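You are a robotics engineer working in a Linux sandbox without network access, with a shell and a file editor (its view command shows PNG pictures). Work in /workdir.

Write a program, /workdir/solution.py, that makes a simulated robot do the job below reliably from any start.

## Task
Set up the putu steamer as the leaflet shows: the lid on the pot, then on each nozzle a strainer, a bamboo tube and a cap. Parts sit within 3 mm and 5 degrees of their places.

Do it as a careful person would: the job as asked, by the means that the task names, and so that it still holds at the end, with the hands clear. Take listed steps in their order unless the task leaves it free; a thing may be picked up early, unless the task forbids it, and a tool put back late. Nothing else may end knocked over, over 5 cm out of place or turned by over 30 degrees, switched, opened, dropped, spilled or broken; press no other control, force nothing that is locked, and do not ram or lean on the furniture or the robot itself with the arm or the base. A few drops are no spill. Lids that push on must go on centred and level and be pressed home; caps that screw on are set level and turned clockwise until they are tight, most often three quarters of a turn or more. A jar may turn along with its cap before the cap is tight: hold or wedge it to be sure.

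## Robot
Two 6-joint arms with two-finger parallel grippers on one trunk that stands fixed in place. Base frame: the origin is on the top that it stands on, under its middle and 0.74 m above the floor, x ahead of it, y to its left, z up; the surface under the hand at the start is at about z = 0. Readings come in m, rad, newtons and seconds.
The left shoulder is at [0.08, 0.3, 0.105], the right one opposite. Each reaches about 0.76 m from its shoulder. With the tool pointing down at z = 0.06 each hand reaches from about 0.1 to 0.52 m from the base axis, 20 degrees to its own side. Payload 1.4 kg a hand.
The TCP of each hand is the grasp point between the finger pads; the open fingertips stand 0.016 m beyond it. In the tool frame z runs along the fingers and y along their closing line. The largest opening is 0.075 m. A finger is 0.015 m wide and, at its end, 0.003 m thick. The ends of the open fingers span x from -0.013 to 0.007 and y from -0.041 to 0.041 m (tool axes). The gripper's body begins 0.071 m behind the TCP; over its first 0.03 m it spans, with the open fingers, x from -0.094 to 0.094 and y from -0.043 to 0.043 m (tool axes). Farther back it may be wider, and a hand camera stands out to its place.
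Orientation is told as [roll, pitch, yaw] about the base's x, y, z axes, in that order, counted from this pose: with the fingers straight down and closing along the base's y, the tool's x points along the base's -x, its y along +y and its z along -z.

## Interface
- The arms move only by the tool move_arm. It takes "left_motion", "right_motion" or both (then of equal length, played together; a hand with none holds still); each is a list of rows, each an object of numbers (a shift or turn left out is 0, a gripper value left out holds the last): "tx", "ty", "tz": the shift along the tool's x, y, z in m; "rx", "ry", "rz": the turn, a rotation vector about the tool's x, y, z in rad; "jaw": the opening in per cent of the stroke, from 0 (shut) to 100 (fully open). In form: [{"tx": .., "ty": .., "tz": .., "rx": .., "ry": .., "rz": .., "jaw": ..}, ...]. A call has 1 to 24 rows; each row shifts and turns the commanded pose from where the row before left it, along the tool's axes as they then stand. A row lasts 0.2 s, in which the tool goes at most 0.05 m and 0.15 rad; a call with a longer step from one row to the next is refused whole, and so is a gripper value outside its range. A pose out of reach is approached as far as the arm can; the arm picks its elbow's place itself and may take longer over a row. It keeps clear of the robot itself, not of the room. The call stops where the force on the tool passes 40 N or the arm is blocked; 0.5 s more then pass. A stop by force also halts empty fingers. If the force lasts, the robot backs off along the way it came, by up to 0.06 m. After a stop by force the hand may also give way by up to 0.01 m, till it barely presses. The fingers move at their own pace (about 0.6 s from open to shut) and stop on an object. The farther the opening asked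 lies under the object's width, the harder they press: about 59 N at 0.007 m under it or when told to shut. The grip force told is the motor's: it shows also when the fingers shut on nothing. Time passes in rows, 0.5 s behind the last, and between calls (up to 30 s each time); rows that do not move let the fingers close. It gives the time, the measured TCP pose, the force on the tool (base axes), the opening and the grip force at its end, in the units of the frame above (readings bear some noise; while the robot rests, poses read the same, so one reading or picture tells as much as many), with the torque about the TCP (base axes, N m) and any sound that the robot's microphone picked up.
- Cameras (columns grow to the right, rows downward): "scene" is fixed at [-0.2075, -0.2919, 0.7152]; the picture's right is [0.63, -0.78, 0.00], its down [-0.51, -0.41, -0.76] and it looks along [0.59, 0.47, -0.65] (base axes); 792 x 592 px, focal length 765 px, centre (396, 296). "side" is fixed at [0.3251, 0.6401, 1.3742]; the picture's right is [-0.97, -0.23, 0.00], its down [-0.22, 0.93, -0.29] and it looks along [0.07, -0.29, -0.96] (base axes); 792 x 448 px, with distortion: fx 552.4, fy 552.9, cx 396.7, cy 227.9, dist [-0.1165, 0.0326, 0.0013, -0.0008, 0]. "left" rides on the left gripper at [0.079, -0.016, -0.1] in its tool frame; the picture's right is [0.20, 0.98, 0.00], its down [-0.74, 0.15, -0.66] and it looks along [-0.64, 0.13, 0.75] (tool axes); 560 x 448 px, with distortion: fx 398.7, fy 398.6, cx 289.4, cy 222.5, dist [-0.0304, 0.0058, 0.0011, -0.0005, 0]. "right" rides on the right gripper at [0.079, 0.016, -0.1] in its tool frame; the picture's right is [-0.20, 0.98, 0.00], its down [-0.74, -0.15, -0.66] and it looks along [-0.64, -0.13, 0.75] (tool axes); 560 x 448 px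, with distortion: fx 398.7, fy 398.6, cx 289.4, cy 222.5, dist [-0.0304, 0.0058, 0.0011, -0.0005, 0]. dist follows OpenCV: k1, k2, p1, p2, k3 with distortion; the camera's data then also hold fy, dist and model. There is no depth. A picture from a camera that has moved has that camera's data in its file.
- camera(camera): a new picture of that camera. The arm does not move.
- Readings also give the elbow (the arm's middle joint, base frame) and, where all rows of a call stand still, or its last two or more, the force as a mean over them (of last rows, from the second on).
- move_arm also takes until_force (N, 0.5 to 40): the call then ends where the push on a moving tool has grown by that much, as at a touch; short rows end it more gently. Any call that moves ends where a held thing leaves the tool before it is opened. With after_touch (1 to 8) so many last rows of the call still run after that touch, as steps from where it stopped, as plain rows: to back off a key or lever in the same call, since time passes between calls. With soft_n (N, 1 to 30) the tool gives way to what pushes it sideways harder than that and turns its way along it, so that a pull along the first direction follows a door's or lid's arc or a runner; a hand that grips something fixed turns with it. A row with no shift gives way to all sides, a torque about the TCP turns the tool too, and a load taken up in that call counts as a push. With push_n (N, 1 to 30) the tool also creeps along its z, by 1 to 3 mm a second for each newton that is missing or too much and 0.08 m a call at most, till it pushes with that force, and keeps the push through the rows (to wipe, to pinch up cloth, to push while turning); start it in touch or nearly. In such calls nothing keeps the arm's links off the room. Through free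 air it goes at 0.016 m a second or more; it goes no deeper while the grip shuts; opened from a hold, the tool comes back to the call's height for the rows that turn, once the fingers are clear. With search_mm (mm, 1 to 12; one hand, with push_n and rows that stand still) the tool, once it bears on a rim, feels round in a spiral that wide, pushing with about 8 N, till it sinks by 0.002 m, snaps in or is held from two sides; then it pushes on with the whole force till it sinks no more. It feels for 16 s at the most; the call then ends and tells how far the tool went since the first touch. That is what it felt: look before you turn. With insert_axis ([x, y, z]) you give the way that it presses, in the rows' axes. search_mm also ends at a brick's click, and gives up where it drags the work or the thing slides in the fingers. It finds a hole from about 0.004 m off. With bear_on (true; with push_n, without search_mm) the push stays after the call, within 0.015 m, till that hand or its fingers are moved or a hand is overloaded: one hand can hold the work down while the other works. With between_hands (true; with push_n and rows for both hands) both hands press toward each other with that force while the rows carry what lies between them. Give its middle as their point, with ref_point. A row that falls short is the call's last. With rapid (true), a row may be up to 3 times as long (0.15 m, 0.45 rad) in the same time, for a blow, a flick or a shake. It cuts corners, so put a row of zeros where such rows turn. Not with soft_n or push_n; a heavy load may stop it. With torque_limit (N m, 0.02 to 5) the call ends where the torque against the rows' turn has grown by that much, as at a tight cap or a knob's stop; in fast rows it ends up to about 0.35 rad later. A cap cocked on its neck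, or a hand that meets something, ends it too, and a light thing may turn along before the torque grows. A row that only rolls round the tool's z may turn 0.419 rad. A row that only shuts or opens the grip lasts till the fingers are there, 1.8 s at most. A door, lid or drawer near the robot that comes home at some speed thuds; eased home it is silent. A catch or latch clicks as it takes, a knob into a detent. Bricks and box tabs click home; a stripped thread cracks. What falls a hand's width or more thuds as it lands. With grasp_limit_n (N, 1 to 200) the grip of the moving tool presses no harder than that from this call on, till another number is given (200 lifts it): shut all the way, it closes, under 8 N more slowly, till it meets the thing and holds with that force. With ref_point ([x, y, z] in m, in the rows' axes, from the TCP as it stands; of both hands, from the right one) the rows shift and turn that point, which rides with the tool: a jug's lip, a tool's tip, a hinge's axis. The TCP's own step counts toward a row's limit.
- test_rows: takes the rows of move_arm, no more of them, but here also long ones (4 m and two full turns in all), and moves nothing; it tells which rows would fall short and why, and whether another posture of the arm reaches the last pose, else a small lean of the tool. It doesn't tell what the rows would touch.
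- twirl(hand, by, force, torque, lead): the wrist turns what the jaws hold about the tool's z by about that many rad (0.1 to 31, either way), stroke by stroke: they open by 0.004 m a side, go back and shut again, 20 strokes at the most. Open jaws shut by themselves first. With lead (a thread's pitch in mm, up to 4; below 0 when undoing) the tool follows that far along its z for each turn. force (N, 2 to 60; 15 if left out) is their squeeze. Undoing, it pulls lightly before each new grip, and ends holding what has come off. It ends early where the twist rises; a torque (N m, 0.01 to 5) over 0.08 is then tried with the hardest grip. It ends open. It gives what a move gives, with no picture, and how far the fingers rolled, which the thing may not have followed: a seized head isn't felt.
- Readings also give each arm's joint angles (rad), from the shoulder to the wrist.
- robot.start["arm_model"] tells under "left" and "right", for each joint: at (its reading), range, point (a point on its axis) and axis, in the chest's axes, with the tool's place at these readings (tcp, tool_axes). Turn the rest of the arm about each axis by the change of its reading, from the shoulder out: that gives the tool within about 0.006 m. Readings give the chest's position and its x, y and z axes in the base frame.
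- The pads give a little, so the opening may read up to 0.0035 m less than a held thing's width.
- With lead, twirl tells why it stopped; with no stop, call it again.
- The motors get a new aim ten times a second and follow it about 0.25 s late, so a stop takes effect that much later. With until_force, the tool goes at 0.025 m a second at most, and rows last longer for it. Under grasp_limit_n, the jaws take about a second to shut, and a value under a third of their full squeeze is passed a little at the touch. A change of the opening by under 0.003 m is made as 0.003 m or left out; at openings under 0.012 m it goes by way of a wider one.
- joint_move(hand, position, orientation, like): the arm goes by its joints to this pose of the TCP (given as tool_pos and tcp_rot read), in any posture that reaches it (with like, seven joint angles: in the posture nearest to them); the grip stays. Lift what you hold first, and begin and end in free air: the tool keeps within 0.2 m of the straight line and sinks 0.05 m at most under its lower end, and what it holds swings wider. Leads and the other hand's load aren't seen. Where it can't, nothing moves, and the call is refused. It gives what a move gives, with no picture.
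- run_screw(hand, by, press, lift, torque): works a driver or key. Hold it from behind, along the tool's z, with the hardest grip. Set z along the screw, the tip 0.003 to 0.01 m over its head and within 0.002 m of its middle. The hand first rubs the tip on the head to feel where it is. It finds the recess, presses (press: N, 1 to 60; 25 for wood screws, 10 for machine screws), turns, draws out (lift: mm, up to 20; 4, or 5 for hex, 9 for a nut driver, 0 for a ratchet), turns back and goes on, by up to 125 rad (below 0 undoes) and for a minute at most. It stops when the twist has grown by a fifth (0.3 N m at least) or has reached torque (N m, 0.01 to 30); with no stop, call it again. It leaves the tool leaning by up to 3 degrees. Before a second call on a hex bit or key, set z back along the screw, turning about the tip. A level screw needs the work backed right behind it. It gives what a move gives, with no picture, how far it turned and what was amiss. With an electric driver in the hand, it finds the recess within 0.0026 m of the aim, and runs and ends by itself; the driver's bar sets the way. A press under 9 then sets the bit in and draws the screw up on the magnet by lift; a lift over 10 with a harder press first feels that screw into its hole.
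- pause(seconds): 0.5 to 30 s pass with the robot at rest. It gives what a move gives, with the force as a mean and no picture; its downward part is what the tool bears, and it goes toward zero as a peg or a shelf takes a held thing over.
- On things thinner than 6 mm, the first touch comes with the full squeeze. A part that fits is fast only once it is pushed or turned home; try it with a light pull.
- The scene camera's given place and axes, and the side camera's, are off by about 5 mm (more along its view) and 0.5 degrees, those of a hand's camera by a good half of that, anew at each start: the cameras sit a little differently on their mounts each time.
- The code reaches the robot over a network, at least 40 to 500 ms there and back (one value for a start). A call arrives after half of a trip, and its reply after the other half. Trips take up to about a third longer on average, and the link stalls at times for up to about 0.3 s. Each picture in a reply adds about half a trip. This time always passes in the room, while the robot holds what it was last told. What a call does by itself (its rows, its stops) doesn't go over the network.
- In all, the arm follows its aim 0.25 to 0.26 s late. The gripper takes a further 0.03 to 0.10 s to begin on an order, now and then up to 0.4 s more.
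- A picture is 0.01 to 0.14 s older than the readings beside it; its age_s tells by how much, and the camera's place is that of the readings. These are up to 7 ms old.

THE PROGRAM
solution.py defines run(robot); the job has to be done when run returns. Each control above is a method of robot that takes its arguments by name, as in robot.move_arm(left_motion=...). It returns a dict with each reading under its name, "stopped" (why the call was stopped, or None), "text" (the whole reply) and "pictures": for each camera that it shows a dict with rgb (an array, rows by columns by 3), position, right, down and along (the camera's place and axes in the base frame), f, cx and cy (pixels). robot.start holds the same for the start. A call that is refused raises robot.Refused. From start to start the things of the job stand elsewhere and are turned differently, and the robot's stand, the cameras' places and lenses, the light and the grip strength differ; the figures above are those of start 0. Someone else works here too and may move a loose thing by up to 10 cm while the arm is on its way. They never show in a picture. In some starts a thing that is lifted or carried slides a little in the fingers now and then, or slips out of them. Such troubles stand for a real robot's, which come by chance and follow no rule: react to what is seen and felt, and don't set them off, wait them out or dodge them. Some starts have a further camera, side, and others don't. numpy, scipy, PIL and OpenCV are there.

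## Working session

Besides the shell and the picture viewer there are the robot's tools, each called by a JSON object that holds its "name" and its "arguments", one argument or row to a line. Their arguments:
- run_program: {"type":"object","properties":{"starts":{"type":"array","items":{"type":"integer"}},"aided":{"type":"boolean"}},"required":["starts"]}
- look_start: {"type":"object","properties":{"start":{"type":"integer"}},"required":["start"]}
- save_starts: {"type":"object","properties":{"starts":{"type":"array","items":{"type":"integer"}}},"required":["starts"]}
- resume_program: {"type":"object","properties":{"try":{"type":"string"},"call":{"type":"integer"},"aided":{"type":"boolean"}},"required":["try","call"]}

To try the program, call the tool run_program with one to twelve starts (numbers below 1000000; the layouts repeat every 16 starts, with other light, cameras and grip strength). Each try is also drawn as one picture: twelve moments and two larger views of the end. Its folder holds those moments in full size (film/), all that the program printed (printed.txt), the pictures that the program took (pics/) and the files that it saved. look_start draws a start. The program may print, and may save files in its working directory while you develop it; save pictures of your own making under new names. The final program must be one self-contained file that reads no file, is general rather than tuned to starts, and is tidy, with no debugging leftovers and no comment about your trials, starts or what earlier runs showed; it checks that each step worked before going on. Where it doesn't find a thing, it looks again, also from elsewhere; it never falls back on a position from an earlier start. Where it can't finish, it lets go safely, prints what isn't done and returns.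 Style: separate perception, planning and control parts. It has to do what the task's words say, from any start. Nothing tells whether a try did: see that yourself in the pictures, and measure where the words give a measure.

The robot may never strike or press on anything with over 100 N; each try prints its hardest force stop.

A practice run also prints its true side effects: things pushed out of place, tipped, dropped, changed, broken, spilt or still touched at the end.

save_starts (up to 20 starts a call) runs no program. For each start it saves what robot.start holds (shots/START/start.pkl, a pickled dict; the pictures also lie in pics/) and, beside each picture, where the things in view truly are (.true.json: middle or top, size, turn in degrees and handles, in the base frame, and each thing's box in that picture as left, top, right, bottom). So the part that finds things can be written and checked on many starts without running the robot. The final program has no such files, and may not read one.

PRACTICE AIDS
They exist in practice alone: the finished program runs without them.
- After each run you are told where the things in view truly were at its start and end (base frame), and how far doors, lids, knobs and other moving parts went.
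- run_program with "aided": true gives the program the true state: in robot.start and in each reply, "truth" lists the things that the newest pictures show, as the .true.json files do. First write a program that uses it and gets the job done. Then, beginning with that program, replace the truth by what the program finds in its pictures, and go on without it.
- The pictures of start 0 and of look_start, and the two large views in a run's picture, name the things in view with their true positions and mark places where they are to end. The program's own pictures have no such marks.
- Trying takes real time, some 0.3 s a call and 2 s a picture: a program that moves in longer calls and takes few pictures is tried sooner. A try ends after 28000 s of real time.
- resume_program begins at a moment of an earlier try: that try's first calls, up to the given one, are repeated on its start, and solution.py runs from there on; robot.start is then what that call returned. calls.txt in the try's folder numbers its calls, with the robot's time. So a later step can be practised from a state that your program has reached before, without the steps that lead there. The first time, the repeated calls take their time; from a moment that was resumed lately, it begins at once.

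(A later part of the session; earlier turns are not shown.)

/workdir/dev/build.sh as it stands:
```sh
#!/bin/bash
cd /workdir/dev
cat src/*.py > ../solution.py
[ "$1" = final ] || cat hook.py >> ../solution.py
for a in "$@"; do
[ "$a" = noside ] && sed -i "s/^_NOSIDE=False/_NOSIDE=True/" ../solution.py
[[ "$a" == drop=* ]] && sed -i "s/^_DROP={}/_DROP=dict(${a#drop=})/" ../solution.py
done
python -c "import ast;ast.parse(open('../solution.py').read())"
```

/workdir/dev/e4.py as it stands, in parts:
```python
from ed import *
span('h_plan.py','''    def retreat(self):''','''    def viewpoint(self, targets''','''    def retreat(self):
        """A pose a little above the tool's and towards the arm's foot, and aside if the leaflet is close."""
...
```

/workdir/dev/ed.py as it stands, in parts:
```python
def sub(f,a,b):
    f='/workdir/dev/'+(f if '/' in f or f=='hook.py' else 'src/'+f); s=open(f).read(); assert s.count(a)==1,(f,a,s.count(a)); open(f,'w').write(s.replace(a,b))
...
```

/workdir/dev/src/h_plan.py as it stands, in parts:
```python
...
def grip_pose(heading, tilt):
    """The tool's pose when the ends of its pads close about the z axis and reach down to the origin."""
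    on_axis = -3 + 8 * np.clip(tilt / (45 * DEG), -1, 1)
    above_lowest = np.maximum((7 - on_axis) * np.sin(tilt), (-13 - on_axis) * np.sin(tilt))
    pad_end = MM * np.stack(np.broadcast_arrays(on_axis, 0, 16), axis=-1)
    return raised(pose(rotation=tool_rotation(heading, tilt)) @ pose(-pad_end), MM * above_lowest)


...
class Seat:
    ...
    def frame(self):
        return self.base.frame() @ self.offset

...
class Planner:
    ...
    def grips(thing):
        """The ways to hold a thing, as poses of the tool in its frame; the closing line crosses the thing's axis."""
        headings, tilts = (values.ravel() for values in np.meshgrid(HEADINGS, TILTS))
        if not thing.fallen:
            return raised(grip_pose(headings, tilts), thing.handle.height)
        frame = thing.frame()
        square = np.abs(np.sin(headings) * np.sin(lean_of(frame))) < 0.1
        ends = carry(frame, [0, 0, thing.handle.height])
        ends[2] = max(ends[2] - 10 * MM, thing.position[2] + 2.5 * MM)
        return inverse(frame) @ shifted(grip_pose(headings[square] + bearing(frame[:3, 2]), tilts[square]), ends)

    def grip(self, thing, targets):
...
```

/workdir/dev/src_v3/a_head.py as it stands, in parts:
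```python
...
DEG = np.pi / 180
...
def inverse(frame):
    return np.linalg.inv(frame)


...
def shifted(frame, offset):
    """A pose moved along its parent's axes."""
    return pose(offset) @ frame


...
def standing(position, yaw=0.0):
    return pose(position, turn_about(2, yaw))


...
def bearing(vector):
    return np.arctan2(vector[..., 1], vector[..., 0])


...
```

```bash
cd /workdir/dev; cat src/a_head.py src/b_parts.py src/i_hand.py
```

```text
"""Sets up a putu steamer: the lid on the pot, then a strainer, a tube and a cap on each nozzle.

Parts of this file: geometry, models of the parts and the arm, perception, planning, control, the job.
Lengths are in metres, angles in radians; a pose is a 4 x 4 matrix.
"""
import collections
import contextlib
import functools
import itertools

import cv2
import numpy as np
from scipy.sparse.csgraph import dijkstra
from scipy.spatial import ConvexHull
from scipy.spatial.distance import cdist
from scipy.spatial.transform import Rotation

MM = 0.001
DEG = np.pi / 180


# ======================================================================================================
# Geometry
# ======================================================================================================

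def skew(v):
    """Cross-product matrices of one or many vectors."""
    v = np.asarray(v, float)
    m = np.zeros(v.shape + (3,))
    m[..., 2, 1], m[..., 0, 2], m[..., 1, 0] = v[..., 0], v[..., 1], v[..., 2]
    return m - np.swapaxes(m, -1, -2)


def turn(vector):
    """Rotation matrices of one or many rotation vectors."""
    k = skew(vector)
    angle = np.linalg.norm(vector, axis=-1)[..., None, None] + 1e-12
    return np.eye(3) + np.sin(angle) / angle * k + (1 - np.cos(angle)) / angle ** 2 * (k @ k)


def turn_about(axis, angle):
    """Rotation matrices about a coordinate axis (0, 1 or 2) for one or many angles."""
    return turn(np.asarray(angle, float)[..., None] * np.eye(3)[axis])


def pose(position=(0, 0, 0), rotation=np.eye(3)):
    position, rotation = np.asarray(position, float), np.asarray(rotation, float)
    result = np.zeros(np.broadcast_shapes(position.shape[:-1], rotation.shape[:-2]) + (4, 4))
    result[..., :3, :3], result[..., :3, 3], result[..., 3, 3] = rotation, position, 1
    return result


def inverse(frame):
    return np.linalg.inv(frame)


def carry(frame, points):
    """Points given in one or many frames, in the frames' parent."""
    origin = frame[..., :3, 3] if np.ndim(points) == 1 else frame[..., None, :3, 3]
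    return np.asarray(points, float) @ np.swapaxes(frame[..., :3, :3], -1, -2) + origin


def nudge(step):
    """The poses of one or many steps [turn, shift]."""
    return pose(step[..., 3:], turn(step[..., :3]))


def step_between(first, second):
    """The step [turn, shift] that leads from one pose to another, in the axes of the first."""
    change = inverse(first) @ second
    return np.concatenate([Rotation.from_matrix(change[..., :3, :3]).as_rotvec(), change[..., :3, 3]], axis=-1)


def blend(first, second, shares):
    """Poses at these shares of the straight way from one pose to another."""
    return first @ nudge(np.asarray(shares, float)[..., None] * step_between(first, second))


def shifted(frame, offset):
    """A pose moved along its parent's axes."""
    return pose(offset) @ frame


def raised(frame, height):
    return shifted(frame, np.asarray(height, float)[..., None] * [0, 0, 1])


def standing(position, yaw=0.0):
    return pose(position, turn_about(2, yaw))


def yaw_of(frame):
    return np.arctan2(frame[1, 0] - frame[0, 1], frame[0, 0] + frame[1, 1])


def lean_of(frame):
    return np.arccos(np.clip(frame[..., 2, 2], -1, 1))


def bearing(vector):
    return np.arctan2(vector[..., 1], vector[..., 0])


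def unit(vector):
    return vector / (np.linalg.norm(vector, axis=-1, keepdims=True) + 1e-12)


def angle_between(first, second):
    return np.arccos(np.clip(unit(first) @ unit(second), -1, 1))


def aligning(first, second):
    """The shortest rotation that takes one direction to another."""
    return turn(unit(np.cross(first, second)) * angle_between(first, second))


def wrapped(angle):
    return (angle + np.pi) % (2 * np.pi) - np.pi


def circle(radius, count, start=0.0):
    angles = start + np.arange(count) * 2 * np.pi / count
    return np.c_[radius * np.cos(angles), radius * np.sin(angles), np.zeros(count)]


def flat_distance(first, second):
    return float(np.hypot(first[0] - second[0], first[1] - second[1]))


# ======================================================================================================
# Models of the parts
# ======================================================================================================

class Solid:
    """The convex hull of some corners."""

    def __init__(self, corners):
        self.planes = np.unique(ConvexHull(corners).equations.round(7), axis=0)

    def distance(self, points):
        """A lower bound of the points' distances; negative inside."""
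        return (points @ self.planes[:, :3].T + self.planes[:, 3]).max(axis=-1)

    def hides(self, points, eye, margin=0.0):
        """Which points lie behind the solid, grown by a margin, for an eye at this place."""
        outside = points @ self.planes[:, :3].T + self.planes[:, 3] - margin
        rate = (eye - points) @ self.planes[:, :3].T
        crossing = -outside / np.where(np.abs(rate) < 1e-12, 1e-12, rate)
        return np.where(rate < 0, crossing, 0).max(axis=1, initial=0) < np.where(rate < 0, 1, crossing).min(axis=1)


class Beads:
    """Spheres, as rows of x, y, z and radius."""

    def __init__(self, spheres):
        self.centres, self.radii = spheres[:, :3], spheres[:, 3]

    def distance(self, points):
        return (cdist(points.reshape(-1, 3), self.centres) - self.radii).min(axis=1).reshape(points.shape[:-1])

    def hides(self, points, eye, margin=0.0):
        ray, centres = points - eye, self.centres - eye
        length = np.linalg.norm(ray, axis=1, keepdims=True)
        along = ray / length @ centres.T
        nearest = np.clip(along, 0, length)
        return ((centres ** 2).sum(axis=1) + nearest * (nearest - 2 * along) < (self.radii + margin) ** 2).any(axis=1)


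class Wire:
    """Straight edges, each given by its two ends in mm."""

    spots = np.zeros((0, 3))

    def __init__(self, edges):
        self.edges = MM * np.array(edges, float)
        self.middle = self.edges.mean(axis=(0, 1))

    def outline(self, eye, spacing):
        points, tangents = [], []
        for first, last in self.edges:
            count = int(np.clip(np.linalg.norm(last - first) / spacing, 2, 40))
            points.append(first + (np.arange(count)[:, None] + 0.5) / count * (last - first))
            tangents.append(np.tile(unit(last - first), (count, 1)))
        return np.vstack(points), np.vstack(tangents)


class Handle:
    """A place to hold a part, in mm: the height that the fingers' ends reach, the part's width there, and how
    far the part may rise above them."""

    def __init__(self, height, width, rise):
        self.height, self.width, self.rise = MM * np.array([height, width, rise], float)


class Part:
    """A kind of part, made of round bodies with upright axes; its origin is the middle of its foot.

    Measures are given in mm and degrees.
    bodies: (x, y, profile) with the profile's (radius, height) from the bottom up;
    rings: (x, y, radius, height) of the circles that show as edges;
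    patch: the lower and upper height of the widest stretch that shows the part's colour;
    spots: the middles of small dark holes;
    support: the least share of the outline that a picture has to bear out;
    handle, waist: where it is held when it stands, and when it has fallen over;
    steepest: the tool's greatest tilt at which its camera still sees well how the part lies in the fingers;
    falls: the leans, each with an outline of its own, at which it stays when it has fallen over;
    hooks: (x, y, radius, height) of the rims at which a fingertip can move it along.
    """

    def __init__(self, name, count, colour, bodies, rings, patch, spots=(), support=0.45, mass=0.0, handle=None,
                 waist=None, steepest=90, falls=(), hooks=()):
        self.name, self.count, self.colour, self.support, self.mass = name, count, colour, support, mass
        self.handle, self.waist = handle, waist
        self.steepest, self.falls = DEG * steepest, DEG * np.array(falls, float)
        self.cones = MM * np.array([(x, y, *low, *high) for x, y, profile in bodies
                                    for low, high in zip(profile, profile[1:]) if high[1] > low[1]], float)
        self.rings = MM * np.array(rings, float)
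        self.patch = MM * np.array(patch, float)
        self.spots = MM * np.array(spots, float).reshape(-1, 3)
        self.hooks = MM * np.array(hooks, float).reshape(-1, 4)
        self.radius = self.cones[:, [2, 4]].max()
        self.height = self.cones[:, 5].max()
        self.middle = np.array([0, 0, self.height / 2])
        self.round = not self.cones[:, :2].any()
        self.overturn = pose(2 * self.middle, turn_about(0, np.pi))

    def depth(self, frame):
        """How far the lowest point lies below the middle, at one or many poses."""
        radii, heights = self.cones[:, 2:].reshape(-1, 2).T
        lean = lean_of(frame)[..., None]
        return (radii * np.sin(lean) - (heights - self.middle[2]) * np.cos(lean)).max(axis=-1)

    def resting(self, place, rotation):
        """The poses in which the part, turned in these ways, rests on these places."""
        centred = pose(rotation=rotation) @ pose(-self.middle)
        return shifted(raised(centred, self.depth(centred)), place)

    def outline(self, eye, spacing):
        """Points and tangents of the edges that an eye at this place (in the part's frame) sees."""
        points, tangents = [], []
        for x, y, radius, height in self.rings:
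            around = circle(1.0, 2 * int(np.clip(np.pi * radius / spacing, 5, 70)))
            points.append([x, y, height] + radius * around)
            tangents.append(around @ skew([0, 0, -1]))
        for x, y, low_radius, low, high_radius, high in self.cones:
            slope = (high_radius - low_radius) / (high - low)
            reach = (low_radius + slope * (eye[2] - low)) / max(np.hypot(eye[0] - x, eye[1] - y), 1e-6)
            count = min(int((high - low) / spacing), 20)
            if abs(reach) >= 1 or count == 0:
                continue
            for side in (1, -1):
                out = circle(1.0, 1, np.arctan2(eye[1] - y, eye[0] - x) + side * np.arccos(reach))[0]
                along = slope * out + [0, 0, 1]
                rise = (np.arange(count) + 0.5) / count * (high - low)
                points.append([x, y, low] + low_radius * out + rise[:, None] * along)
                tangents.append(np.tile(unit(along), (count, 1)))
        points, tangents = np.vstack(points), np.vstack(tangents)
        seen = ~self.hides(points, eye, -0.2 * MM)
        return points[seen], tangents[seen]

    def hides(self, points, eye, margin=0.0):
        """Which points lie behind the part, grown by a margin, for an eye at this place."""
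        x, y, low_radius, low, high_radius, high = self.cones.T
        ray = eye - points
        rise = np.where(np.abs(ray[:, 2:]) < 1e-9, 1e-9, ray[:, 2:])
        ends = (low - max(margin, 0) - points[:, 2:]) / rise, (high + margin - points[:, 2:]) / rise
        first, last = np.clip(np.minimum(*ends), 0, 1), np.clip(np.maximum(*ends), 0, 1)
        slope = (high_radius - low_radius) / (high - low)
        radius, growth = low_radius + margin + slope * (points[:, 2:] - low), slope * rise
        dx, dy = points[:, :1] - x, points[:, 1:2] - y
        a = ray[:, :1] ** 2 + ray[:, 1:2] ** 2 - growth ** 2
        b = dx * ray[:, :1] + dy * ray[:, 1:2] - radius * growth
        c = dx ** 2 + dy ** 2 - radius ** 2
        nearest = np.clip(-b / np.maximum(a, 1e-12), first, last)
        inside = np.minimum.reduce([(a * s + 2 * b) * s + c for s in (first, nearest, last)]) < 0
        return (inside & (last > first)).any(axis=1)

    def distance(self, points):
        """A lower bound of the points' distances; negative inside."""
        x, y, low_radius, low, high_radius, high = self.cones.T
        slope = (high_radius - low_radius) / (high - low)
        out, height = np.hypot(points[..., :1] - x, points[..., 1:2] - y), points[..., 2:]
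        beyond = np.maximum(low - height, height - high)
        apart = np.hypot(np.maximum(out - np.maximum(low_radius, high_radius), 0), np.maximum(beyond, 0))
        flank = (out - low_radius - slope * (height - low)) / np.hypot(1, slope)
        return np.maximum(flank, np.where(apart > 0, apart, beyond)).min(axis=-1)

    def beads(self):
        """Spheres that cover the part where it may meet something."""
        size = min(self.radius, self.height) / 2
        levels = np.linspace(size, self.height - size, int(self.height / size) - 1)
        ring = circle(self.radius - size, int(2.5 * self.radius / size) + 3)
        return np.array([(x, y, level, 1.15 * size) for x, y, _ in ring for level in levels])


NOZZLES = circle(62.0, 3)[:, :2]
POT = Part("pot", 1, "grey", bodies=[(0, 0, [(100, 0), (100, 75)])], rings=[(0, 0, 100, 75), (0, 0, 98, 75)],
           patch=(75, 75), support=0.55)
LID = Part("lid", 1, "grey",
           bodies=[(0, 0, [(97, 0), (97, 8), (104, 8), (104, 11)]),
                   (0, 0, [(7.9, 11), (11.9, 19.5), (11.9, 34), (9, 37)])]
           + [(x, y, [(17.4, 11), (17.4, 21), (15.4, 23), (4.9, 23), (4.9, 29), (3, 31.2)]) for x, y in NOZZLES],
           rings=[(0, 0, 104, 11), (0, 0, 104, 8), (0, 0, 7.9, 11), (0, 0, 9, 37)]
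           + [(x, y, *ring) for x, y in NOZZLES for ring in ((17.4, 21), (15.4, 23), (2.3, 31.25))],
           patch=(10, 11), mass=0.45, handle=Handle(15, 24, 22), hooks=[(x, y, 4.9, 30) for x, y in NOZZLES])
STRAINER = Part("strainer", 3, "brass", bodies=[(0, 0, [(16, 0), (16, 11.5), (14.5, 13)])],
                rings=[(0, 0, 16, 0), (0, 0, 6.9, 0), (0, 0, 16, 11.5)], patch=(8, 13),
                spots=np.vstack([circle(0, 1), circle(5.5, 6), circle(11, 12)]) + [0, 0, 13.1], mass=0.06,
                handle=Handle(2.5, 32, 10.5), waist=Handle(6, 32, 26), steepest=32, falls=(87,),
                hooks=[(0, 0, 16, 12)])
TUBE = Part("tube", 3, "bamboo", bodies=[(0, 0, [(23, 0), (23, 80)])],
            rings=[(0, 0, 19.3, 0), (0, 0, 23, 0), (0, 0, 23.2, 39), (0, 0, 23.2, 41), (0, 0, 23, 80), (0, 0, 19.3, 80)],
            patch=(0, 80), mass=0.04, handle=Handle(46, 46, 34), waist=Handle(40, 46, 34), steepest=42, falls=(90,),
            hooks=[(0, 0, 23, 16)])
CAP = Part("cap", 3, "wood",
           bodies=[(0, 0, [(15.5, 0), (17.5, 2.5), (17.5, 8), (23.5, 8), (23.5, 12), (6, 16), (8, 20), (8, 28), (6, 30)])],
           rings=[(0, 0, 15.5, 0), (0, 0, 23.5, 8), (0, 0, 23.5, 12), (0, 0, 8, 28), (0, 0, 6, 30)],
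           patch=(8, 12), mass=0.02, handle=Handle(18.5, 16, 11.5), waist=Handle(10, 47, 32), steepest=42,
           falls=(134, 180), hooks=[(0, 0, 23.5, 12)])
PARTS = (LID, POT, TUBE, CAP, STRAINER)

LEAFLET_FACE = np.array([(-210, -96, 3), (210, -96, 3), (210, 51, 263), (-210, 51, 263)])
LEAFLET_EDGES = Wire(np.stack([LEAFLET_FACE, np.roll(LEAFLET_FACE, 1, axis=0)], axis=1))
LEAFLET = Solid(MM * np.vstack([LEAFLET_FACE, [(-210, 97, 0), (210, 97, 0)]]))


# ======================================================================================================
# Control
# ======================================================================================================

class Hand:
    """Moves one arm and its gripper. The joints are soft, so the arm is told to go beyond where it is to be."""

    COMPLIANCE = np.array([0.013, 0.013, 0.013, 0.09, 0.09, 0.09])
    ROW_SHIFT, ROW_TURN, ROWS = 0.045, 0.135, 21

    def __init__(self, robot, world, arm):
        self.robot, self.arm, self.planner = robot, arm, Planner(world, arm)
        self.told = None
        self.trim = np.zeros(6)
        self.handle = self.taken_from = None

    def grips(self):
        """Whether the fingers are as far apart as the handle is wide that they were closed on."""
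        return abs(self.arm.opening + 1.5 * MM - self.handle.width) < 3.5 * MM

    def call(self, control, **arguments):
        """Makes a call that moves this arm. Returns why it stopped early, if it did."""
        arm = self.arm
        try:
            reply = getattr(self.robot, control)(**arguments)
        except self.robot.Refused as refusal:
            raise Trouble(f"the {arm.side} arm refused a move: {refusal}") from refusal
        arm.note(read_pose(reply, arm.side))
        arm.opening = reply[arm.side + "_finger_gap"]
        short = "out of reach" in reply["text"]
        astray = self.told is not None and self.lag() > (10 if short else 45) * MM
        if reply["stopped"] or short or astray:
            self.told = None
        return reply["stopped"] or (f"the {arm.side} arm hasn't got to where it was sent" if astray else None)

    def lag(self):
        """How far the tool is from where it should have come to."""
        tools = self.arm.model.tool(np.array([self.told, self.order(self.arm.joints)]) - self.trim)
        return np.linalg.norm(tools[0, :3, 3] - tools[1, :3, 3])

    def order(self, joints):
        """What to tell the joints so that they come to these readings."""
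        model = self.arm.model
        return joints + self.trim + self.COMPLIANCE * (model.torques(joints, 0) - model.torques(joints, self.arm.load))

    def anchor(self):
        """Tells the arm its pose outright, so that later rows start from a known command."""
        self.told, self.trim = None, np.zeros(6)
        model = self.arm.model
        told = np.clip(self.order(self.arm.joints), model.LOW + 0.01, model.HIGH - 0.01)
        tool = model.tool(told)
        angles = Rotation.from_matrix(tool[:3, :3] @ TOOL_DOWN).as_euler("xyz")
        self.call("joint_move", hand=self.arm.side, position=tool[:3, 3].tolist(), orientation=angles.tolist(),
                  like=np.insert(told, 2, 0).tolist())
        self.told = told

    def play(self, postures, pace=1.0, opening=None, **options):
        """Moves evenly through some postures, starting and ending gently. Returns why it stopped early, if it did."""
        model = self.arm.model
        if np.isnan(postures).any() or model.leeway(np.array(postures)[-1]) < -0.05:
            raise Trouble(f"a pose is out of the {self.arm.side} arm's reach")
        known = self.told is not None
        corners = np.vstack([self.told if known else self.order(self.arm.joints), self.order(np.array(postures))])
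        path = np.vstack([np.linspace(a, b, 12, endpoint=False) for a, b in zip(corners, corners[1:])] + [corners[-1]])
        tools = model.tool(path)
        sizes = np.linalg.norm(step_between(tools[:-1], tools[1:]).reshape(-1, 2, 3), axis=-1)
        length = np.r_[0, np.cumsum((sizes / [self.ROW_TURN, self.ROW_SHIFT]).max(axis=1) + 1e-9)]
        calls = int(length[-1] / pace * np.pi / 2 / (self.ROWS - 2)) + 1
        count = int(length[-1] / pace * np.pi / 2 / calls) + 2
        for call in range(calls):
            marks = (call + (1 - np.cos(np.linspace(0, np.pi, count + 1))) / 2) / calls * length[-1]
            told = np.array([np.interp(marks, length, angles) for angles in path.T]).T
            tools = model.tool(told)
            rows = [dict(zip(("rx", "ry", "rz", "tx", "ty", "tz"), step.tolist()))
                    for step in step_between(tools[:-1], tools[1:])]
            if opening is not None:
                rows[0]["jaw"] = 100 * opening / FULL_OPENING
            self.told = told[-1]
            stopped = self.call("move_arm", **{self.arm.side + "_motion": rows + [{}] * 2}, **options)
            known = known and self.told is not None
            if not known:
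                self.told = None
            if stopped:
                return stopped
        return None

    def move(self, postures, pace=1.0, **options):
        stopped = self.play(postures, pace, **options)
        if stopped:
            raise Trouble(stopped)
        if self.arm.load and not self.grips():
            raise Trouble(f"the {self.arm.side} hand has lost what it held")

    def travel(self, goal, opening=None):
        """Goes to a posture by a clear way."""
        if np.isnan(goal).any():
            raise Trouble(f"a pose is out of the {self.arm.side} arm's reach")
        if self.told is None:
            self.anchor()
        if opening is not None and opening < self.arm.opening:
            self.set_opening(opening)
        postures, roomy = self.planner.route(goal, max(self.arm.opening, opening or 0))
        self.trim = np.zeros(6)
        self.move(postures[1:], 0.3 if not roomy else 0.5 if self.arm.load else 0.9, opening=opening)

    def straight(self, tool):
        """Postures along the straight way to a pose of the tool."""
        return self.arm.solve(blend(self.arm.tool(), tool, [0.25, 0.5, 0.75, 1]))

    def settle(self, tool, tolerance=0.8 * MM):
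        """Goes to a pose that is close by, and makes up for what the joints' friction leaves. Returns what
        distance is left."""
        goal = self.arm.solve(tool)
        self.move(self.straight(tool), 0.3)
        for _ in range(4):
            miss = tool[:3, 3] - self.arm.tool()[:3, 3]
            if np.linalg.norm(miss * [1, 1, 0.6]) < tolerance:
                break
            self.trim = self.trim + 0.7 * np.clip(goal - self.arm.joints, -0.03, 0.03)
            self.move([goal], 0.3)
        return np.linalg.norm(tool[:3, 3] - self.arm.tool()[:3, 3])

    def wiggle(self, tool, reach):
        """Circles level about a pose, outwards and back, so that a part on a rim finds its way in."""
        shares = np.linspace(0, 1, 25)[1:]
        radii = reach * np.minimum(1, 4 * np.minimum(shares, 1 - shares))
        offsets = radii[:, None] * carry(standing([0, 0, 0], 4 * np.pi * shares), [1, 0, 0])
        self.move(self.arm.solve(shifted(tool, offsets)), 0.12)

    def set_opening(self, opening, **options):
        rows = [{"jaw": 100 * opening / FULL_OPENING}]
        self.call("move_arm", **{self.arm.side + "_motion": rows}, **options)
```

```bash
cd /workdir/dev; cp -r src src_v4; python t16.py t 90 "[2,3,8,24,28,46,48,56]"; cat t9.py t10.py t11.py
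```

```text
2 [0.52 0.07] pot 0.166 at -34 axis-vs-radial 70 leaf 0.05 TROUBLE
3 [0.61 0.28] pot 0.159 at -1 axis-vs-radial 158 leaf 0.09 TROUBLE
8 [0.6 0.2] pot 0.216 at 1 axis-vs-radial 76 leaf 0.11 TROUBLE
24 [0.29 0.13] pot 0.150 at -121 axis-vs-radial 88 leaf 0.26 TROUBLE
28 [0.38 0.15] pot 0.124 at -98 axis-vs-radial 92 leaf 0.17 TROUBLE
46 [ 0.43 -0.04] pot 0.242 at -59 axis-vs-radial 55 leaf 0.04 TROUBLE
48 [0.35 0.27] pot 0.151 at 126 axis-vs-radial 65 leaf 0.32 TROUBLE
56 [0.48 0.1 ] pot 0.162 at -45 axis-vs-radial 105 leaf 0.12 TROUBLE
tube 90.0 bad 8 of 8 raked 0 6s
from t6 import *
class Rb:
    def __init__(s,n): s.start=pickle.load(open(f'/workdir/shots/{n}/start.pkl','rb'))
def truthjob(s):
    j=Job(Rb(s)); w=j.world
    for t in truth(s):
        p=NAME.get(t['name'])
        if p is None: w.leaflet=standing([*t['centre'][:2],0],t['yaw']*DEG); continue
        th=Thing(p,w.belief,standing([*t['centre'][:2],0],(t['yaw']+90)*DEG),spreads(.1,2,1,.3)); th.confirmed=True; w.things.append(th); w.footprints.append(th.position)
    for a in w.arms.values(): w.belief.mean[a.sag]=-a.SAG; a.joints=a.parked=REST.copy()
    j.sight.look_round=lambda:None
    return j
if __name__=='__main__':
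  for s in map(int,sys.argv[1:]):
    j=truthjob(s); out=[]; t0=time.time()
    def carry_out(plan):
        j.hand=plan.hand; th=plan.thing
        tools,worth=plan.hand.planner.placings(th,th.handle,plan.target,plan.grip,plan.target.headings)
        out.append(f'{plan.hand.arm.side[0]}{th.part.name[:3]}{desc(plan.grip)}'+('' if isinstance(plan.target,Seat) else f'>{plan.target.place[:2].round(2)}'))
        th.put(tools[worth.argmax()]@inverse(plan.grip),spreads(1,1,1,1))
        if isinstance(plan.target,Seat): j.assign(th,plan.target); j.fix(th,plan.target)
    def rake(th):
        hand=j.hand
        way=hand.planner.raking(th); d=way[2][:3,3]-way[1][:3,3]; z=way[1][:3,2]
        out.append(f'RAKE{hand.arm.side[0]}{th.part.name[:3]}{th.position[:2].round(3)} tilt{np.degrees(np.arccos(-z[2])):.0f} lee{hand.arm.model.leeway(hand.arm.solve(way)).min():.2f}')
        th.put(shifted(th.frame(),d*.85),spreads(.1,1,1,.1))
    j.carry_out=carry_out; j.switch_to=lambda h:setattr(j,'hand',h); j.rake=rake
    try:
        for _ in range(16):
            p,seats=j.next_step()
            if not p: break
            j.fill(p,seats)
    except Trouble as e: out.append('TROUBLE '+str(e))
    print(s,*out,f'{time.time()-t0:.1f}s')
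from t9 import *
def jobat(run,n):
    d=loadlook(run,n); s=int(run.split('.')[1])
    j=Job.__new__(Job); j.robot=Rb(s%16); j.world=w=d['world']; j.sight=Sight(j.robot,w); j.sight.__dict__.update({k:v for k,v in d.get('sight',{}).items() if k!='world'})
    j.hands=[Hand(j.robot,w,a) for a in w.arms.values()]; j.hand=j.hands[0]; j.sight.look_round=lambda:None
    return j
def why(pl,q,opening):
    c,r=pl.arm.outline(q[None],opening); out=[]
    for key,shape,frame,m in pl.obstacles():
        g=(shape.distance(carry(frame,c))-r)[0]; out.append((g.min()-m,getattr(getattr(key,'part',None),'name',type(key).__name__),g.argmin()))
    return [(round(a*1e3),b,int(c)) for a,b,c in sorted(out,key=lambda e:e[0])[:3]]
if __name__=='__main__':
    j=jobat('012.10',127); p,seats=j.next_step(); th=j.world.loose(p)[0]
    for h in j.hands:
        r=h.planner.grip(th,seats)
        if not r: print('none'); continue
        sc,g,_=r; T=backed_off(th.frame()@g,th.handle); q=h.arm.solve(T); op=wide_opening(th.handle)
        print(h.arm.side,sc,desc(g),np.degrees(bearing(T[:3,2])),q,h.arm.model.leeway(q),why(h.planner,q,op))
        for dz in (.01,.03,.06,.1,.15): q2=h.arm.solve(raised(T,dz)); print('   ',dz,h.arm.model.leeway(q2).round(2),why(h.planner,q2,op) if not np.isnan(q2).any() else '')
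        t=time.time()
        try: print(h.planner.route(q,op))
        except Trouble as e: print(e)
        print(time.time()-t)
from t10 import *
def why2(pl,tools,opening,near,load=None,without=None):
    q=pl.arm.solve(tools); lee=pl.arm.model.leeway(q)
    if lee<0.03: return f'lee{lee:.2f}q{np.round(q,2)}'
    return f'{pl.clearance(q[None],opening,near=near,load=load,without=without)[0]*1e3:.0f} {why(pl,q,opening)[:2]}'
j=jobat(sys.argv[1],int(sys.argv[2])); p,seats=j.next_step(); th=j.world.loose(p)[0]; pl=j.hands[0].planner
print(th.position,[s.place for s in seats], j.world.leaflet[:3,3])
g=pl.grips(th); t=pl.pickings(th,g); ut=np.rint(upright_tilt(g)/DEG)
print('pick',{int(u):round(t[ut==u].max(),2) for u in np.unique(ut) if t[ut==u].max()>0}, 'ease',pl.ease(th))
for s in seats:
  for u in np.unique(ut):
    G=g[ut==u][0]; tools,w=pl.placings(th,th.handle,s,G,HEADINGS)
    if u<10: continue
    q=pl.arm.solve(tools); lee=pl.arm.model.leeway(q); 
    print(u,round(w.max(),2),(w>0).sum(),'reach',(lee>.03).sum())
    if w.max()<0 and u in (25,35,45):
        for i in np.where(lee>.03)[0]:
            print('    h',round(np.degrees(bearing(tools[i,:3,2]))),why2(pl,tools[i],th.handle.width,s.near,(th.part,inverse(G)[None]),th),'|',why2(pl,backed_off(tools[i],th.handle),narrow_opening(th.handle),s.near,None,th))
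```

```bash
cd /workdir/dev; cat src/f_world.py src/c_arm.py
```

```text
# ======================================================================================================
# Perception: what is known of the arms, the cameras and the things
# ======================================================================================================

def spreads(tilt, yaw, flat, height):
    """The spread of a step [turn, shift], from degrees and mm."""
    return np.array([tilt * DEG, tilt * DEG, yaw * DEG, flat * MM, flat * MM, height * MM])


class Belief:
    """A Kalman filter over small corrections, which are handed out in blocks."""

    def __init__(self):
        self.mean, self.covariance = np.zeros(0), np.zeros((0, 0))

    def add(self, spread):
        block = slice(len(self.mean), len(self.mean) + len(spread))
        self.mean, self.covariance = np.pad(self.mean, (0, len(spread))), np.pad(self.covariance, (0, len(spread)))
        self.fade(block, 0, spread)
        return block

    def fade(self, block, keep, spread):
        """Keeps a share of a block's values and adds new doubt to them."""
        keep = np.broadcast_to(keep, len(spread))
        self.mean[block] *= keep
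        self.covariance[block] *= keep[:, None]
        self.covariance[:, block] *= keep
        self.covariance[block, block] += np.diag(np.square(spread))

    def linear(self, function, state):
        values = function(state + 1e-6 * np.eye(len(state) + 1, len(state), -1))
        return values[0], (values[1:] - values[0]).T / 1e-6

    def predict(self, frame_of):
        """A pose that depends on the state, and the covariance of a step from it."""
        frame = frame_of(self.mean)
        slope = self.linear(lambda states: step_between(frame, frame_of(states)), self.mean)[1]
        return frame, slope @ self.covariance @ slope.T + 1e-12 * np.eye(6)

    def observe(self, miss_of, information, gate=np.inf):
        """Takes in that a function of the state is zero, unless that is too unlikely. Tells whether it did."""
        sizes, directions = np.linalg.eigh(information)
        root = np.sqrt(np.maximum(sizes, 0))[:, None] * directions.T
        state = self.mean
        for _ in range(2):
            miss, slope = (root @ value for value in self.linear(miss_of, state))
            miss = miss + slope @ (self.mean - state)
            weight = np.linalg.inv(slope @ self.covariance @ slope.T + np.eye(len(miss)))
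            gain = self.covariance @ slope.T @ weight
            state = self.mean - gain @ miss
        self.surprise = miss @ weight @ miss
        if self.surprise > gate:
            return False
        self.mean = state
        self.covariance = self.covariance - gain @ slope @ self.covariance
        self.covariance = (self.covariance + self.covariance.T) / 2
        return True


class Arm:
    """One arm's readings, and how its true posture differs from them: by offsets of the joints, their
    sag under load, their play, the footing of the arm and the seat of its camera."""

    PLAY = DEG * np.array([0.15, 0.07, 0.07, 0.1, 0.12, 0.15])
    SAG = DEG * np.array([0, 0.15, 0.2, 0.4, 0.4, 0.4])

    def __init__(self, side, belief, start):
        self.side, self.belief, self.model = side, belief, ArmModel(side)
        self.offsets = belief.add(np.full(6, 2 * DEG))
        self.sag = belief.add(self.SAG + 1e-6)
        self.play = belief.add(self.PLAY)
        self.footing = belief.add(spreads(0.4, 0.4, 2.5, 2))
        self.seat = belief.add(spreads(0.35, 0.35, 3.2, 3.2))
        self.fingers_seen = False
        self.load = 0.0
        self.opening = start[side + "_finger_gap"]
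        self.joints = self.model.solve(read_pose(start, side))
        self.parked = self.joints  # where it waits while the other arm works
        self.mount = inverse(read_pose(start, side)) @ reported_pose(start["pictures"][side])

    def note(self, reading):
        """Takes in a new reading of the tool's pose."""
        joints = self.model.solve(reading)
        if np.isnan(joints).any():
            return
        moved = np.abs(joints - self.joints)
        keep = np.exp(-moved / 0.02 - moved.sum() / 0.3)
        self.belief.fade(self.play, keep, self.PLAY * np.sqrt(1 - keep ** 2))
        self.belief.fade(self.offsets, 1, 0.03 * DEG * np.sqrt(moved))
        self.joints = joints

    def errors(self, joints, state):
        sag = (self.SAG + state[..., self.sag]) * self.model.torques(joints, self.load)
        return state[..., self.offsets] + state[..., self.play] + sag

    def root(self, state):
        foot = self.model.origin * [1, 1, 0]
        return pose(foot) @ nudge(state[..., self.footing]) @ pose(-foot)

    def tool(self, joints=None, state=None):
        """The tool's true pose at these readings of the joints, or at the last ones."""
        joints = self.joints if joints is None else joints
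        state = self.belief.mean if state is None else state
        return self.root(state) @ self.model.tool(joints + self.errors(joints, state))

    def frame(self, state=None):
        return self.tool(state=state)

    def lens(self, state=None):
        """The camera's pose in the tool's frame."""
        return self.mount @ nudge((self.belief.mean if state is None else state)[..., self.seat])

    def solve(self, tool):
        """The readings of the joints at which the tool truly has one or many poses."""
        state = self.belief.mean
        joints = true = self.model.solve(inverse(self.root(state)) @ tool)
        for _ in range(2):
            joints = true - self.errors(joints, state)
        return joints

    def outline(self, joints, opening):
        state = self.belief.mean
        centres, radii = self.model.outline(joints + self.errors(joints, state), opening)
        return carry(self.root(state), centres), radii

    def beads(self, joints):
        return Beads(np.column_stack(self.outline(joints, self.opening)))


def read_pose(reply, side):
    return pose(reply[side + "_tool_pos"], Rotation.from_euler("xyz", reply[side + "_tcp_rot"]).as_matrix() @ TOOL_DOWN)


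class Thing:
    """One part: its pose in the room, or in the frame of the arm or the thing that carries it."""

    def __init__(self, part, belief, frame, spread, block=None):
        self.part, self.belief = part, belief
        self.block = block or belief.add(spread)
        self.confirmed = False
        self.misses = 0
        self.seat = None
        self.put(frame, spread)

    def put(self, frame, spread, carrier=None):
        """Starts afresh from a pose in the room; the spread counts about the part's middle, in level axes."""
        level = pose(carry(frame, self.part.middle))
        self.anchor = inverse(carrier.frame()) @ level if carrier else level
        self.attitude, self.carrier = inverse(level) @ frame, carrier
        self.belief.fade(self.block, 0, spread)

    def local(self, state=None):
        return self.anchor @ nudge((self.belief.mean if state is None else state)[..., self.block]) @ self.attitude

    def frame(self, state=None):
        return self.carrier.frame(state) @ self.local(state) if self.carrier else self.local(state)

    @property
    def position(self):
        """The place under the part's middle on which it rests."""
        frame = self.frame()
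        return carry(frame, self.part.middle) - [0, 0, self.part.depth(frame)]

    @property
    def fallen(self):
        return self.part.waist is not None and lean_of(self.frame()) > 35 * DEG

    @property
    def on_side(self):
        return np.sin(lean_of(self.frame())) > 0.3

    @property
    def handle(self):
        return self.part.waist if self.fallen else self.part.handle

    @contextlib.contextmanager
    def imagined(self, frame):
        """Lets a loose thing have another pose for a while."""
        anchor = self.anchor
        self.anchor = frame @ inverse(self.local()) @ anchor
        try:
            yield
        finally:
            self.anchor = anchor

    def loosen(self, tilt, yaw, flat, height):
        """Allows for a move by about so many degrees and mm."""
        spins = self.part.round and not self.fallen
        self.belief.fade(self.block, 1, spreads(tilt, 0 if spins else yaw, flat, height))

    def level(self, height):
        """Takes in that the thing stands upright at a height on what carries it."""
        def miss(states):
            local = self.local(states)
            return local[..., 2, [0, 1, 3]] - [0, 0, height]

        self.belief.observe(miss, np.diag(1 / np.square([0.15 * DEG, 0.15 * DEG, 0.3 * MM])))


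class World:
    """The arms, the fixed cameras, the parts that have been found and the leaflet."""

    def __init__(self, start):
        self.belief = Belief()
        self.arms = {side: Arm(side, self.belief, start) for side in ("left", "right")}
        self.fixed = {name: (reported_pose(data), self.belief.add(spreads(0.7, 0.7, 7, 14)))
                      for name, data in start["pictures"].items() if name not in self.arms}
        self.scratch = self.belief.add(np.zeros(6))
        self.things = []
        self.footprints = [arm.model.origin for arm in self.arms.values()]
        self.leaflet = None

    def camera(self, name, state=None):
        state = self.belief.mean if state is None else state
        if name in self.arms:
            return self.arms[name].tool(state=state) @ self.arms[name].lens(state)
        reported, block = self.fixed[name]
        return reported @ nudge(state[..., block])

    def bears(self, thing):
        """Whether anything sits on or over a thing."""
        return any(other.seat and thing in other.seat.near for other in self.things)

    def held(self, arm):
        return next((thing for thing in self.things if thing.carrier is arm), None)

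    def of(self, part):
        return [thing for thing in self.things if thing.part is part]

    def loose(self, part):
        return [thing for thing in self.of(part) if not thing.carrier]

    def forget(self, thing):
        """Drops a thing, and all that it carries."""
        self.things = [other for other in self.things if other is not thing]
        for other in [other for other in self.things if other.carrier is thing]:
            self.forget(other)

    @contextlib.contextmanager
    def built_up(self, thing):
        """Lets there be nothing for a while but the finished steamer and one loose thing."""
        things, lid = self.things, self.of(LID)[0]
        towers = [Thing(part, self.belief, lid.frame() @ pose(MM * np.array([x, y, height])), np.zeros(6), self.scratch)
                  for x, y in NOZZLES for part, height in ((TUBE, 11), (CAP, 83))]
        for tower in towers:
            tower.confirmed = True
        self.things = [*self.of(POT), lid, *towers, thing]
        try:
            yield
        finally:
            self.things = things

    def bodies(self, without=()):
        """The things and the leaflet, as pairs of a shape and its pose."""
        pairs = [(thing.part, thing.frame()) for thing in self.things if thing not in without]
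        return pairs + ([] if self.leaflet is None or LEAFLET in without else [(LEAFLET, self.leaflet)])


# ======================================================================================================
# Model of the arms
# ======================================================================================================

FULL_OPENING = 0.075
TOOL_DOWN = np.diag([-1.0, 1.0, -1.0])


def tool_rotation(heading, tilt):
    """The tool leaning from straight down towards a heading, with its closing line level."""
    return turn_about(2, heading) @ turn_about(1, -np.asarray(tilt, float)) @ TOOL_DOWN


def beads(first, last, count):
    """Spheres (x, y, z, radius) in a row from one to another, given in mm."""
    return MM * np.linspace(first, last, count)


FINGER_BEADS = np.vstack([  # x, outwards from the pad, z, radius
    beads((5.5, 1.5, 14.5, 1.5), (-11.5, 1.5, 14.5, 1.5), 3),
    beads((5, 2.5, 6, 2.5), (-14, 2.5, 6, 2.5), 3),
    beads((4, 3.5, -4, 3.5), (-17, 3.5, -4, 3.5), 3),
    beads((2, 5, -15, 5), (-22, 5, -15, 5), 3),
    beads((0, 8, -27, 7.5), (-32, 8, -27, 7.5), 3),
    beads((-2, 11, -40, 10), (-50, 11, -40, 10), 4),
    beads((-5, 14, -55, 13), (-73, 14, -55, 13), 4)])
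FINGER_CORNERS = MM * np.array([(7, 0, 16), (7, 3, 16), (-11, 0, 16), (-11, 3, 16), (7, 2, -60), (7, 23, -50),
                                (7, 24, -62), (-66, 2, -60), (-66, 24, -60)])
FINGER_EDGES = np.array([  # the outline of the open left hand's fingers for its own camera, in mm
    [(8.9, -39.5, 8.3), (9.8, -43.0, -14.8)], [(10.0, -44.6, -19.8), (11.4, -55.5, -48.8)],
    [(-12.1, -36.7, 4.6), (-48.4, -38.3, -46.6)], [(8.8, -36.8, 11.1), (8.8, -38.8, 11.1)],
    [(5.7, -36.3, 11.2), (-7.3, -36.8, 10.8)], [(5.9, 41.7, 8.9), (6.5, 45.2, -14.1)],
    [(6.6, 47.7, -19.1), (7.1, 59.0, -48.0)], [(-14.9, 37.6, 5.2), (-44.0, 37.5, -35.8)],
    [(5.8, 39.1, 15.9), (5.7, 41.1, 16.0)]])
PALM = Solid(MM * np.array(list(itertools.product((-94, 10), (-60, 60), (-66, -90)))))
MOTOR_BEADS = np.vstack([beads((x, -32, -77, 18), (x, 32, -77, 18), 3) for x in (-8, -44, -79)]
                        + [beads((-44, 0, -110, 36), (-44, 0, -166, 36), 3)])
STAND_BEADS = np.vstack([beads((0, 0, 15, 55), (0, 0, 60, 50), 2), beads((-10, 0, 100, 30), (-153, 5, 540, 30), 13),
                         beads((-155, 5, 590, 35), (-158, 5, 680, 45), 3),
                         beads((-112, -20, 655, 62), (-112, 60, 655, 62), 2)]
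                        + [beads((x, y - 85, -12, 24), (x, y + 85, -12, 24), 7) for x in (45, 75) for y in (300, -300)])


class ArmModel:
    """Kinematics and outline of one arm. Joint angles are the six that move, from the shoulder on."""

    LOW = np.array([-2.583, -1.536, 0.035, -1.536, 0.035, -2.059])
    HIGH = np.array([3.019, 2.059, 3.054, 1.536, 3.107, 2.059])
    STRAIGHT = np.array([0, 0, 0, 0, np.pi / 2, 0])
    UPPER_ARM, FOREARM, ELBOW_BEND = 0.264, np.hypot(0.06, 0.245), np.arctan2(0.06, 0.245)
    PIVOTS = np.array([(0, 0, 0), (0.02, 0, 0), (0.02, 0, 0.264), (-0.04, 0, 0.509), (-0.04, 0, 0.583),
                       (-0.04, 0, 0.583)])
    WRIST_TO_TOOL = np.array([0.044, 0, 0.1663])
    MASSES = (0, 1.3, 0.9, 0.45, 0.35, 0.55)
    CENTRES = ((0, 0, 0), (0.02, 0, 0.13), (-0.03, 0, 0.385), (-0.04, 0, 0.56), (-0.04, 0, 0.59), (-0.035, 0, 0.66))

    def __init__(self, side):
        self.side, self.sign = side, 1 if side == "left" else -1
        self.origin = np.array([0.06, 0.3 * self.sign, 0.105])
        self.axes = np.array([(0, 0, -self.sign), (0, 1, 0), (0, 1, 0), (0, 1, 0), (-self.sign, 0, 0),
                              (0, 0, -self.sign)], float)
        camera = (87, -16 * self.sign, -110)
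        self.hand_beads = np.vstack([MOTOR_BEADS, beads((0, -5 * self.sign, -110, 7), (*camera, 7), 5)[:-1],
                                     beads((*camera, 14), (*camera, 14), 1)])
        self.link_beads = [beads((0, 0, -85, 42), (15, 0, 0, 45), 3),
                           beads((20, 0, 55, 36), (20, 0, 210, 36), 4),
                           np.vstack([beads((20, 0, 264, 50), (-35, 0, 310, 46), 2),
                                      beads((-40, 0, 365, 33), (-40, 0, 465, 33), 3)]),
                           beads((-40, 0, 509, 42), (-100, 0, 580, 42), 3)]

    def links(self, joints):
        """How each of the six links has moved from where it is in the straight, upright arm."""
        turns = turn((np.asarray(joints) - self.STRAIGHT)[..., None] * self.axes)
        moves = pose(self.PIVOTS - np.einsum("...jab,jb->...ja", turns, self.PIVOTS), turns)
        frames = [pose(self.origin)]
        for joint in range(6):
            frames.append(frames[-1] @ moves[..., joint, :, :])
        return frames[1:]

    def tool(self, joints):
        return self.links(joints)[5] @ pose(self.PIVOTS[5] + self.WRIST_TO_TOOL)

    def solve(self, tool):
        """Joint angles for one or many tool poses, with the elbow up; NaN where out of reach."""
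        wrist = carry(tool, -self.WRIST_TO_TOOL) - self.origin
        swing = np.arctan2(wrist[..., 1], wrist[..., 0])
        local = turn_about(2, -swing) @ tool[..., :3, :3]
        yaw = np.arcsin(np.clip(local[..., 1, 2], -1, 1))
        pitch = np.arctan2(local[..., 0, 2], local[..., 2, 2]) % (2 * np.pi)
        out = np.hypot(wrist[..., 0], wrist[..., 1]) - 0.02 - 0.074 * np.sin(pitch)
        up = wrist[..., 2] - 0.074 * np.cos(pitch)
        cosine = (out ** 2 + up ** 2 - self.UPPER_ARM ** 2 - self.FOREARM ** 2) / (2 * self.UPPER_ARM * self.FOREARM)
        bend = np.arccos(np.where(np.abs(cosine) <= 1, cosine, np.nan))
        shoulder = np.arctan2(out, up) - np.arctan2(self.FOREARM * np.sin(bend),
                                                    self.UPPER_ARM + self.FOREARM * np.cos(bend))
        elbow = bend + self.ELBOW_BEND
        rest = turn_about(0, yaw) @ turn_about(1, -pitch) @ local
        return np.stack([-self.sign * swing, shoulder, elbow, pitch - shoulder - elbow, np.pi / 2 + self.sign * yaw,
                         -self.sign * np.arctan2(rest[..., 1, 0], rest[..., 0, 0])], axis=-1)

    def leeway(self, joints):
        """How far the joints are from their stops and from postures in which the arm steers badly."""
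        low = np.maximum(self.LOW, [-2.3, -0.9, self.ELBOW_BEND + 0.1, -9, 0.4, -9])
        high = np.minimum(self.HIGH, [2.3, 9, 2.95, 9, np.pi - 0.4, 9])
        wrist = carry(self.links(joints)[4], self.PIVOTS[4]) - self.origin
        swing = -self.sign * joints[..., 0]
        out = wrist[..., 0] * np.cos(swing) + wrist[..., 1] * np.sin(swing)
        return np.nan_to_num(np.minimum(np.minimum(joints - low, high - joints).min(axis=-1), 5 * (out - 0.08)), nan=-1)

    def torques(self, joints, load):
        """The joints' torques from the arm's weight and a mass at the tool."""
        frames = self.links(joints)
        mass, moment, torques = load, load * carry(frames[5], self.PIVOTS[5] + self.WRIST_TO_TOOL), []
        for joint in range(5, -1, -1):
            frame = frames[joint]
            mass, moment = mass + self.MASSES[joint], moment + self.MASSES[joint] * carry(frame, self.CENTRES[joint])
            twist = np.cross(moment - mass * carry(frame, self.PIVOTS[joint]), [0, 0, -9.81])
            torques.insert(0, (twist * (frame[..., :3, :3] @ self.axes[joint])).sum(axis=-1))
        return np.stack(torques, axis=-1)

    def finger_beads(self, opening):
        return np.vstack([(FINGER_BEADS + [0, opening / 2, 0, 0]) * [1, side, 1, 1] for side in (1, -1)])

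    def fingers(self, opening):
        return [Solid((FINGER_CORNERS + [0, opening / 2, 0]) * [1, side, 1]) for side in (1, -1)]

    def outline(self, joints, opening):
        """Spheres that cover the fingers, the rest of the hand and the links: centres and radii."""
        frames = self.links(joints)
        groups = [(self.tool(joints), np.vstack([self.finger_beads(opening), self.hand_beads]))]
        groups += list(zip(frames, self.link_beads))
        return (np.concatenate([carry(frame, spheres[:, :3]) for frame, spheres in groups], axis=-2),
                np.concatenate([spheres[:, 3] for _, spheres in groups]))
```

```bash
cd /workdir/dev; cat ed.py; cat t6.py | head -30; python - <<'E'
from ed import *
sub('h_plan.py','''        return inverse(frame) @ shifted(grip_pose(headings[square] + bearing(frame[:3, 2]), tilts[square]), ends)
''','''        level = inverse(frame) @ shifted(grip_pose(headings[square] + bearing(frame[:3, 2]), tilts[square]), ends)
        return np.concatenate([standing([0, 0, 0], sway * DEG) @ level for sway in (0, -14, 14)[:1 + 2 * thing.on_side]])
''')
E
./build.sh; python t16.py t 90 "[2,3,8,24,28,46,48,56]"
```

```text
def sub(f,a,b):
    f='/workdir/dev/'+(f if '/' in f or f=='hook.py' else 'src/'+f); s=open(f).read(); assert s.count(a)==1,(f,a,s.count(a)); open(f,'w').write(s.replace(a,b))
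def span(f,a,z,b):
    f='/workdir/dev/'+(f if '/' in f or f=='hook.py' else 'src/'+f); s=open(f).read(); assert s.count(a)==1,(f,a,s.count(a)); i=s.index(a); j=s.index(z,i+1) if z else len(s); open(f,'w').write(s[:i]+b+s[j:])
from lib import *
from t3 import NAME
from s1 import truth
def truthworld(s):
    st=pickle.load(open(f'/workdir/shots/{s}/start.pkl','rb')); w=World(st)
    for t in truth(s):
        p=NAME.get(t['name'])
        if p is None: w.leaflet=standing([*t['centre'][:2],0],t['yaw']*DEG); continue
        th=Thing(p,w.belief,standing([*t['centre'][:2],0],(t['yaw']+90)*DEG),spreads(.1,2,1,.3)); th.confirmed=True; w.things.append(th)
    for a in w.arms.values(): w.belief.mean[a.sag]=-a.SAG
    return w
def desc(T):
    z=T[:3,2]; return f't{np.degrees(np.arctan2(-T[2,0],-T[2,2])):.0f}'
if __name__=='__main__':
  for s in range(16):
    w=truthworld(s); t0=time.time(); pl={k:Planner(w,a) for k,a in w.arms.items()}; pot=w.of(POT)[0]; lid=w.of(LID)[0]; out=[]
    def do(th,seat):
        sc,g=pl['left'].grip(th,seat)
        if sc<0:
            sr,g=pl['right'].grip(th,seat); out.append(f'[{th.part.name} {th.position[:2].round(2)} R:{sr:.1f}]')
        else: out.append(f'{sc:.1f}{desc(g)}')
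        th.put(seat.frame(),spreads(1,1,1,1)); th.seat=seat
    do(lid,Seat(pot,standing([0,0,.067],yaw_of(lid.frame())),.008))
    S=w.of(STRAINER);Tb=w.of(TUBE);C=w.of(CAP)
    for k in range(3): do(S[k],Seat(lid,standing([*NOZZLES[k]*MM,.023]),.008))
    for k in range(3): do(Tb[k],Seat(lid,standing([*NOZZLES[k]*MM,.011]),.025,[S[k]]))
    for k in range(3): do(C[k],Seat(Tb[k],standing([0,0,.072]),.008))
    print(s,*out,f'{time.time()-t0:.1f}s')
3 [0.61 0.28] pot 0.159 at -1 axis-vs-radial 158 leaf 0.09 TROUBLE
28 [0.38 0.15] pot 0.124 at -98 axis-vs-radial 92 leaf 0.17 TROUBLE
tube 90.0 bad 2 of 8 raked 0 11s
```

```bash
cd /workdir/dev; (python t16.py t 90 "range(64,192)" > /tmp/t90.txt; python t16.py c 134 "range(64)" > /tmp/c134.txt; python t16.py c 0 "range(64)" >/tmp/c0.txt ) & (python t16.py s 87 "range(64)" > /tmp/s87.txt; python t16.py s 180 "range(48)" > /tmp/s180.txt; python t16.py s 0 "range(48)" > /tmp/s0.txt; python t16.py t 0 "range(64)" > /tmp/t0.txt;  python t16.py c 180 "range(32)" >/tmp/c180.txt ) ; wait; cat /tmp/t90.txt /tmp/t0.txt /tmp/s87.txt /tmp/s180.txt /tmp/s0.txt /tmp/c134.txt /tmp/c180.txt /tmp/c0.txt
```

```text
Still running in the background as job /tmp/bash_jobs.1000/f33d634e4400 (pid 7634).
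```

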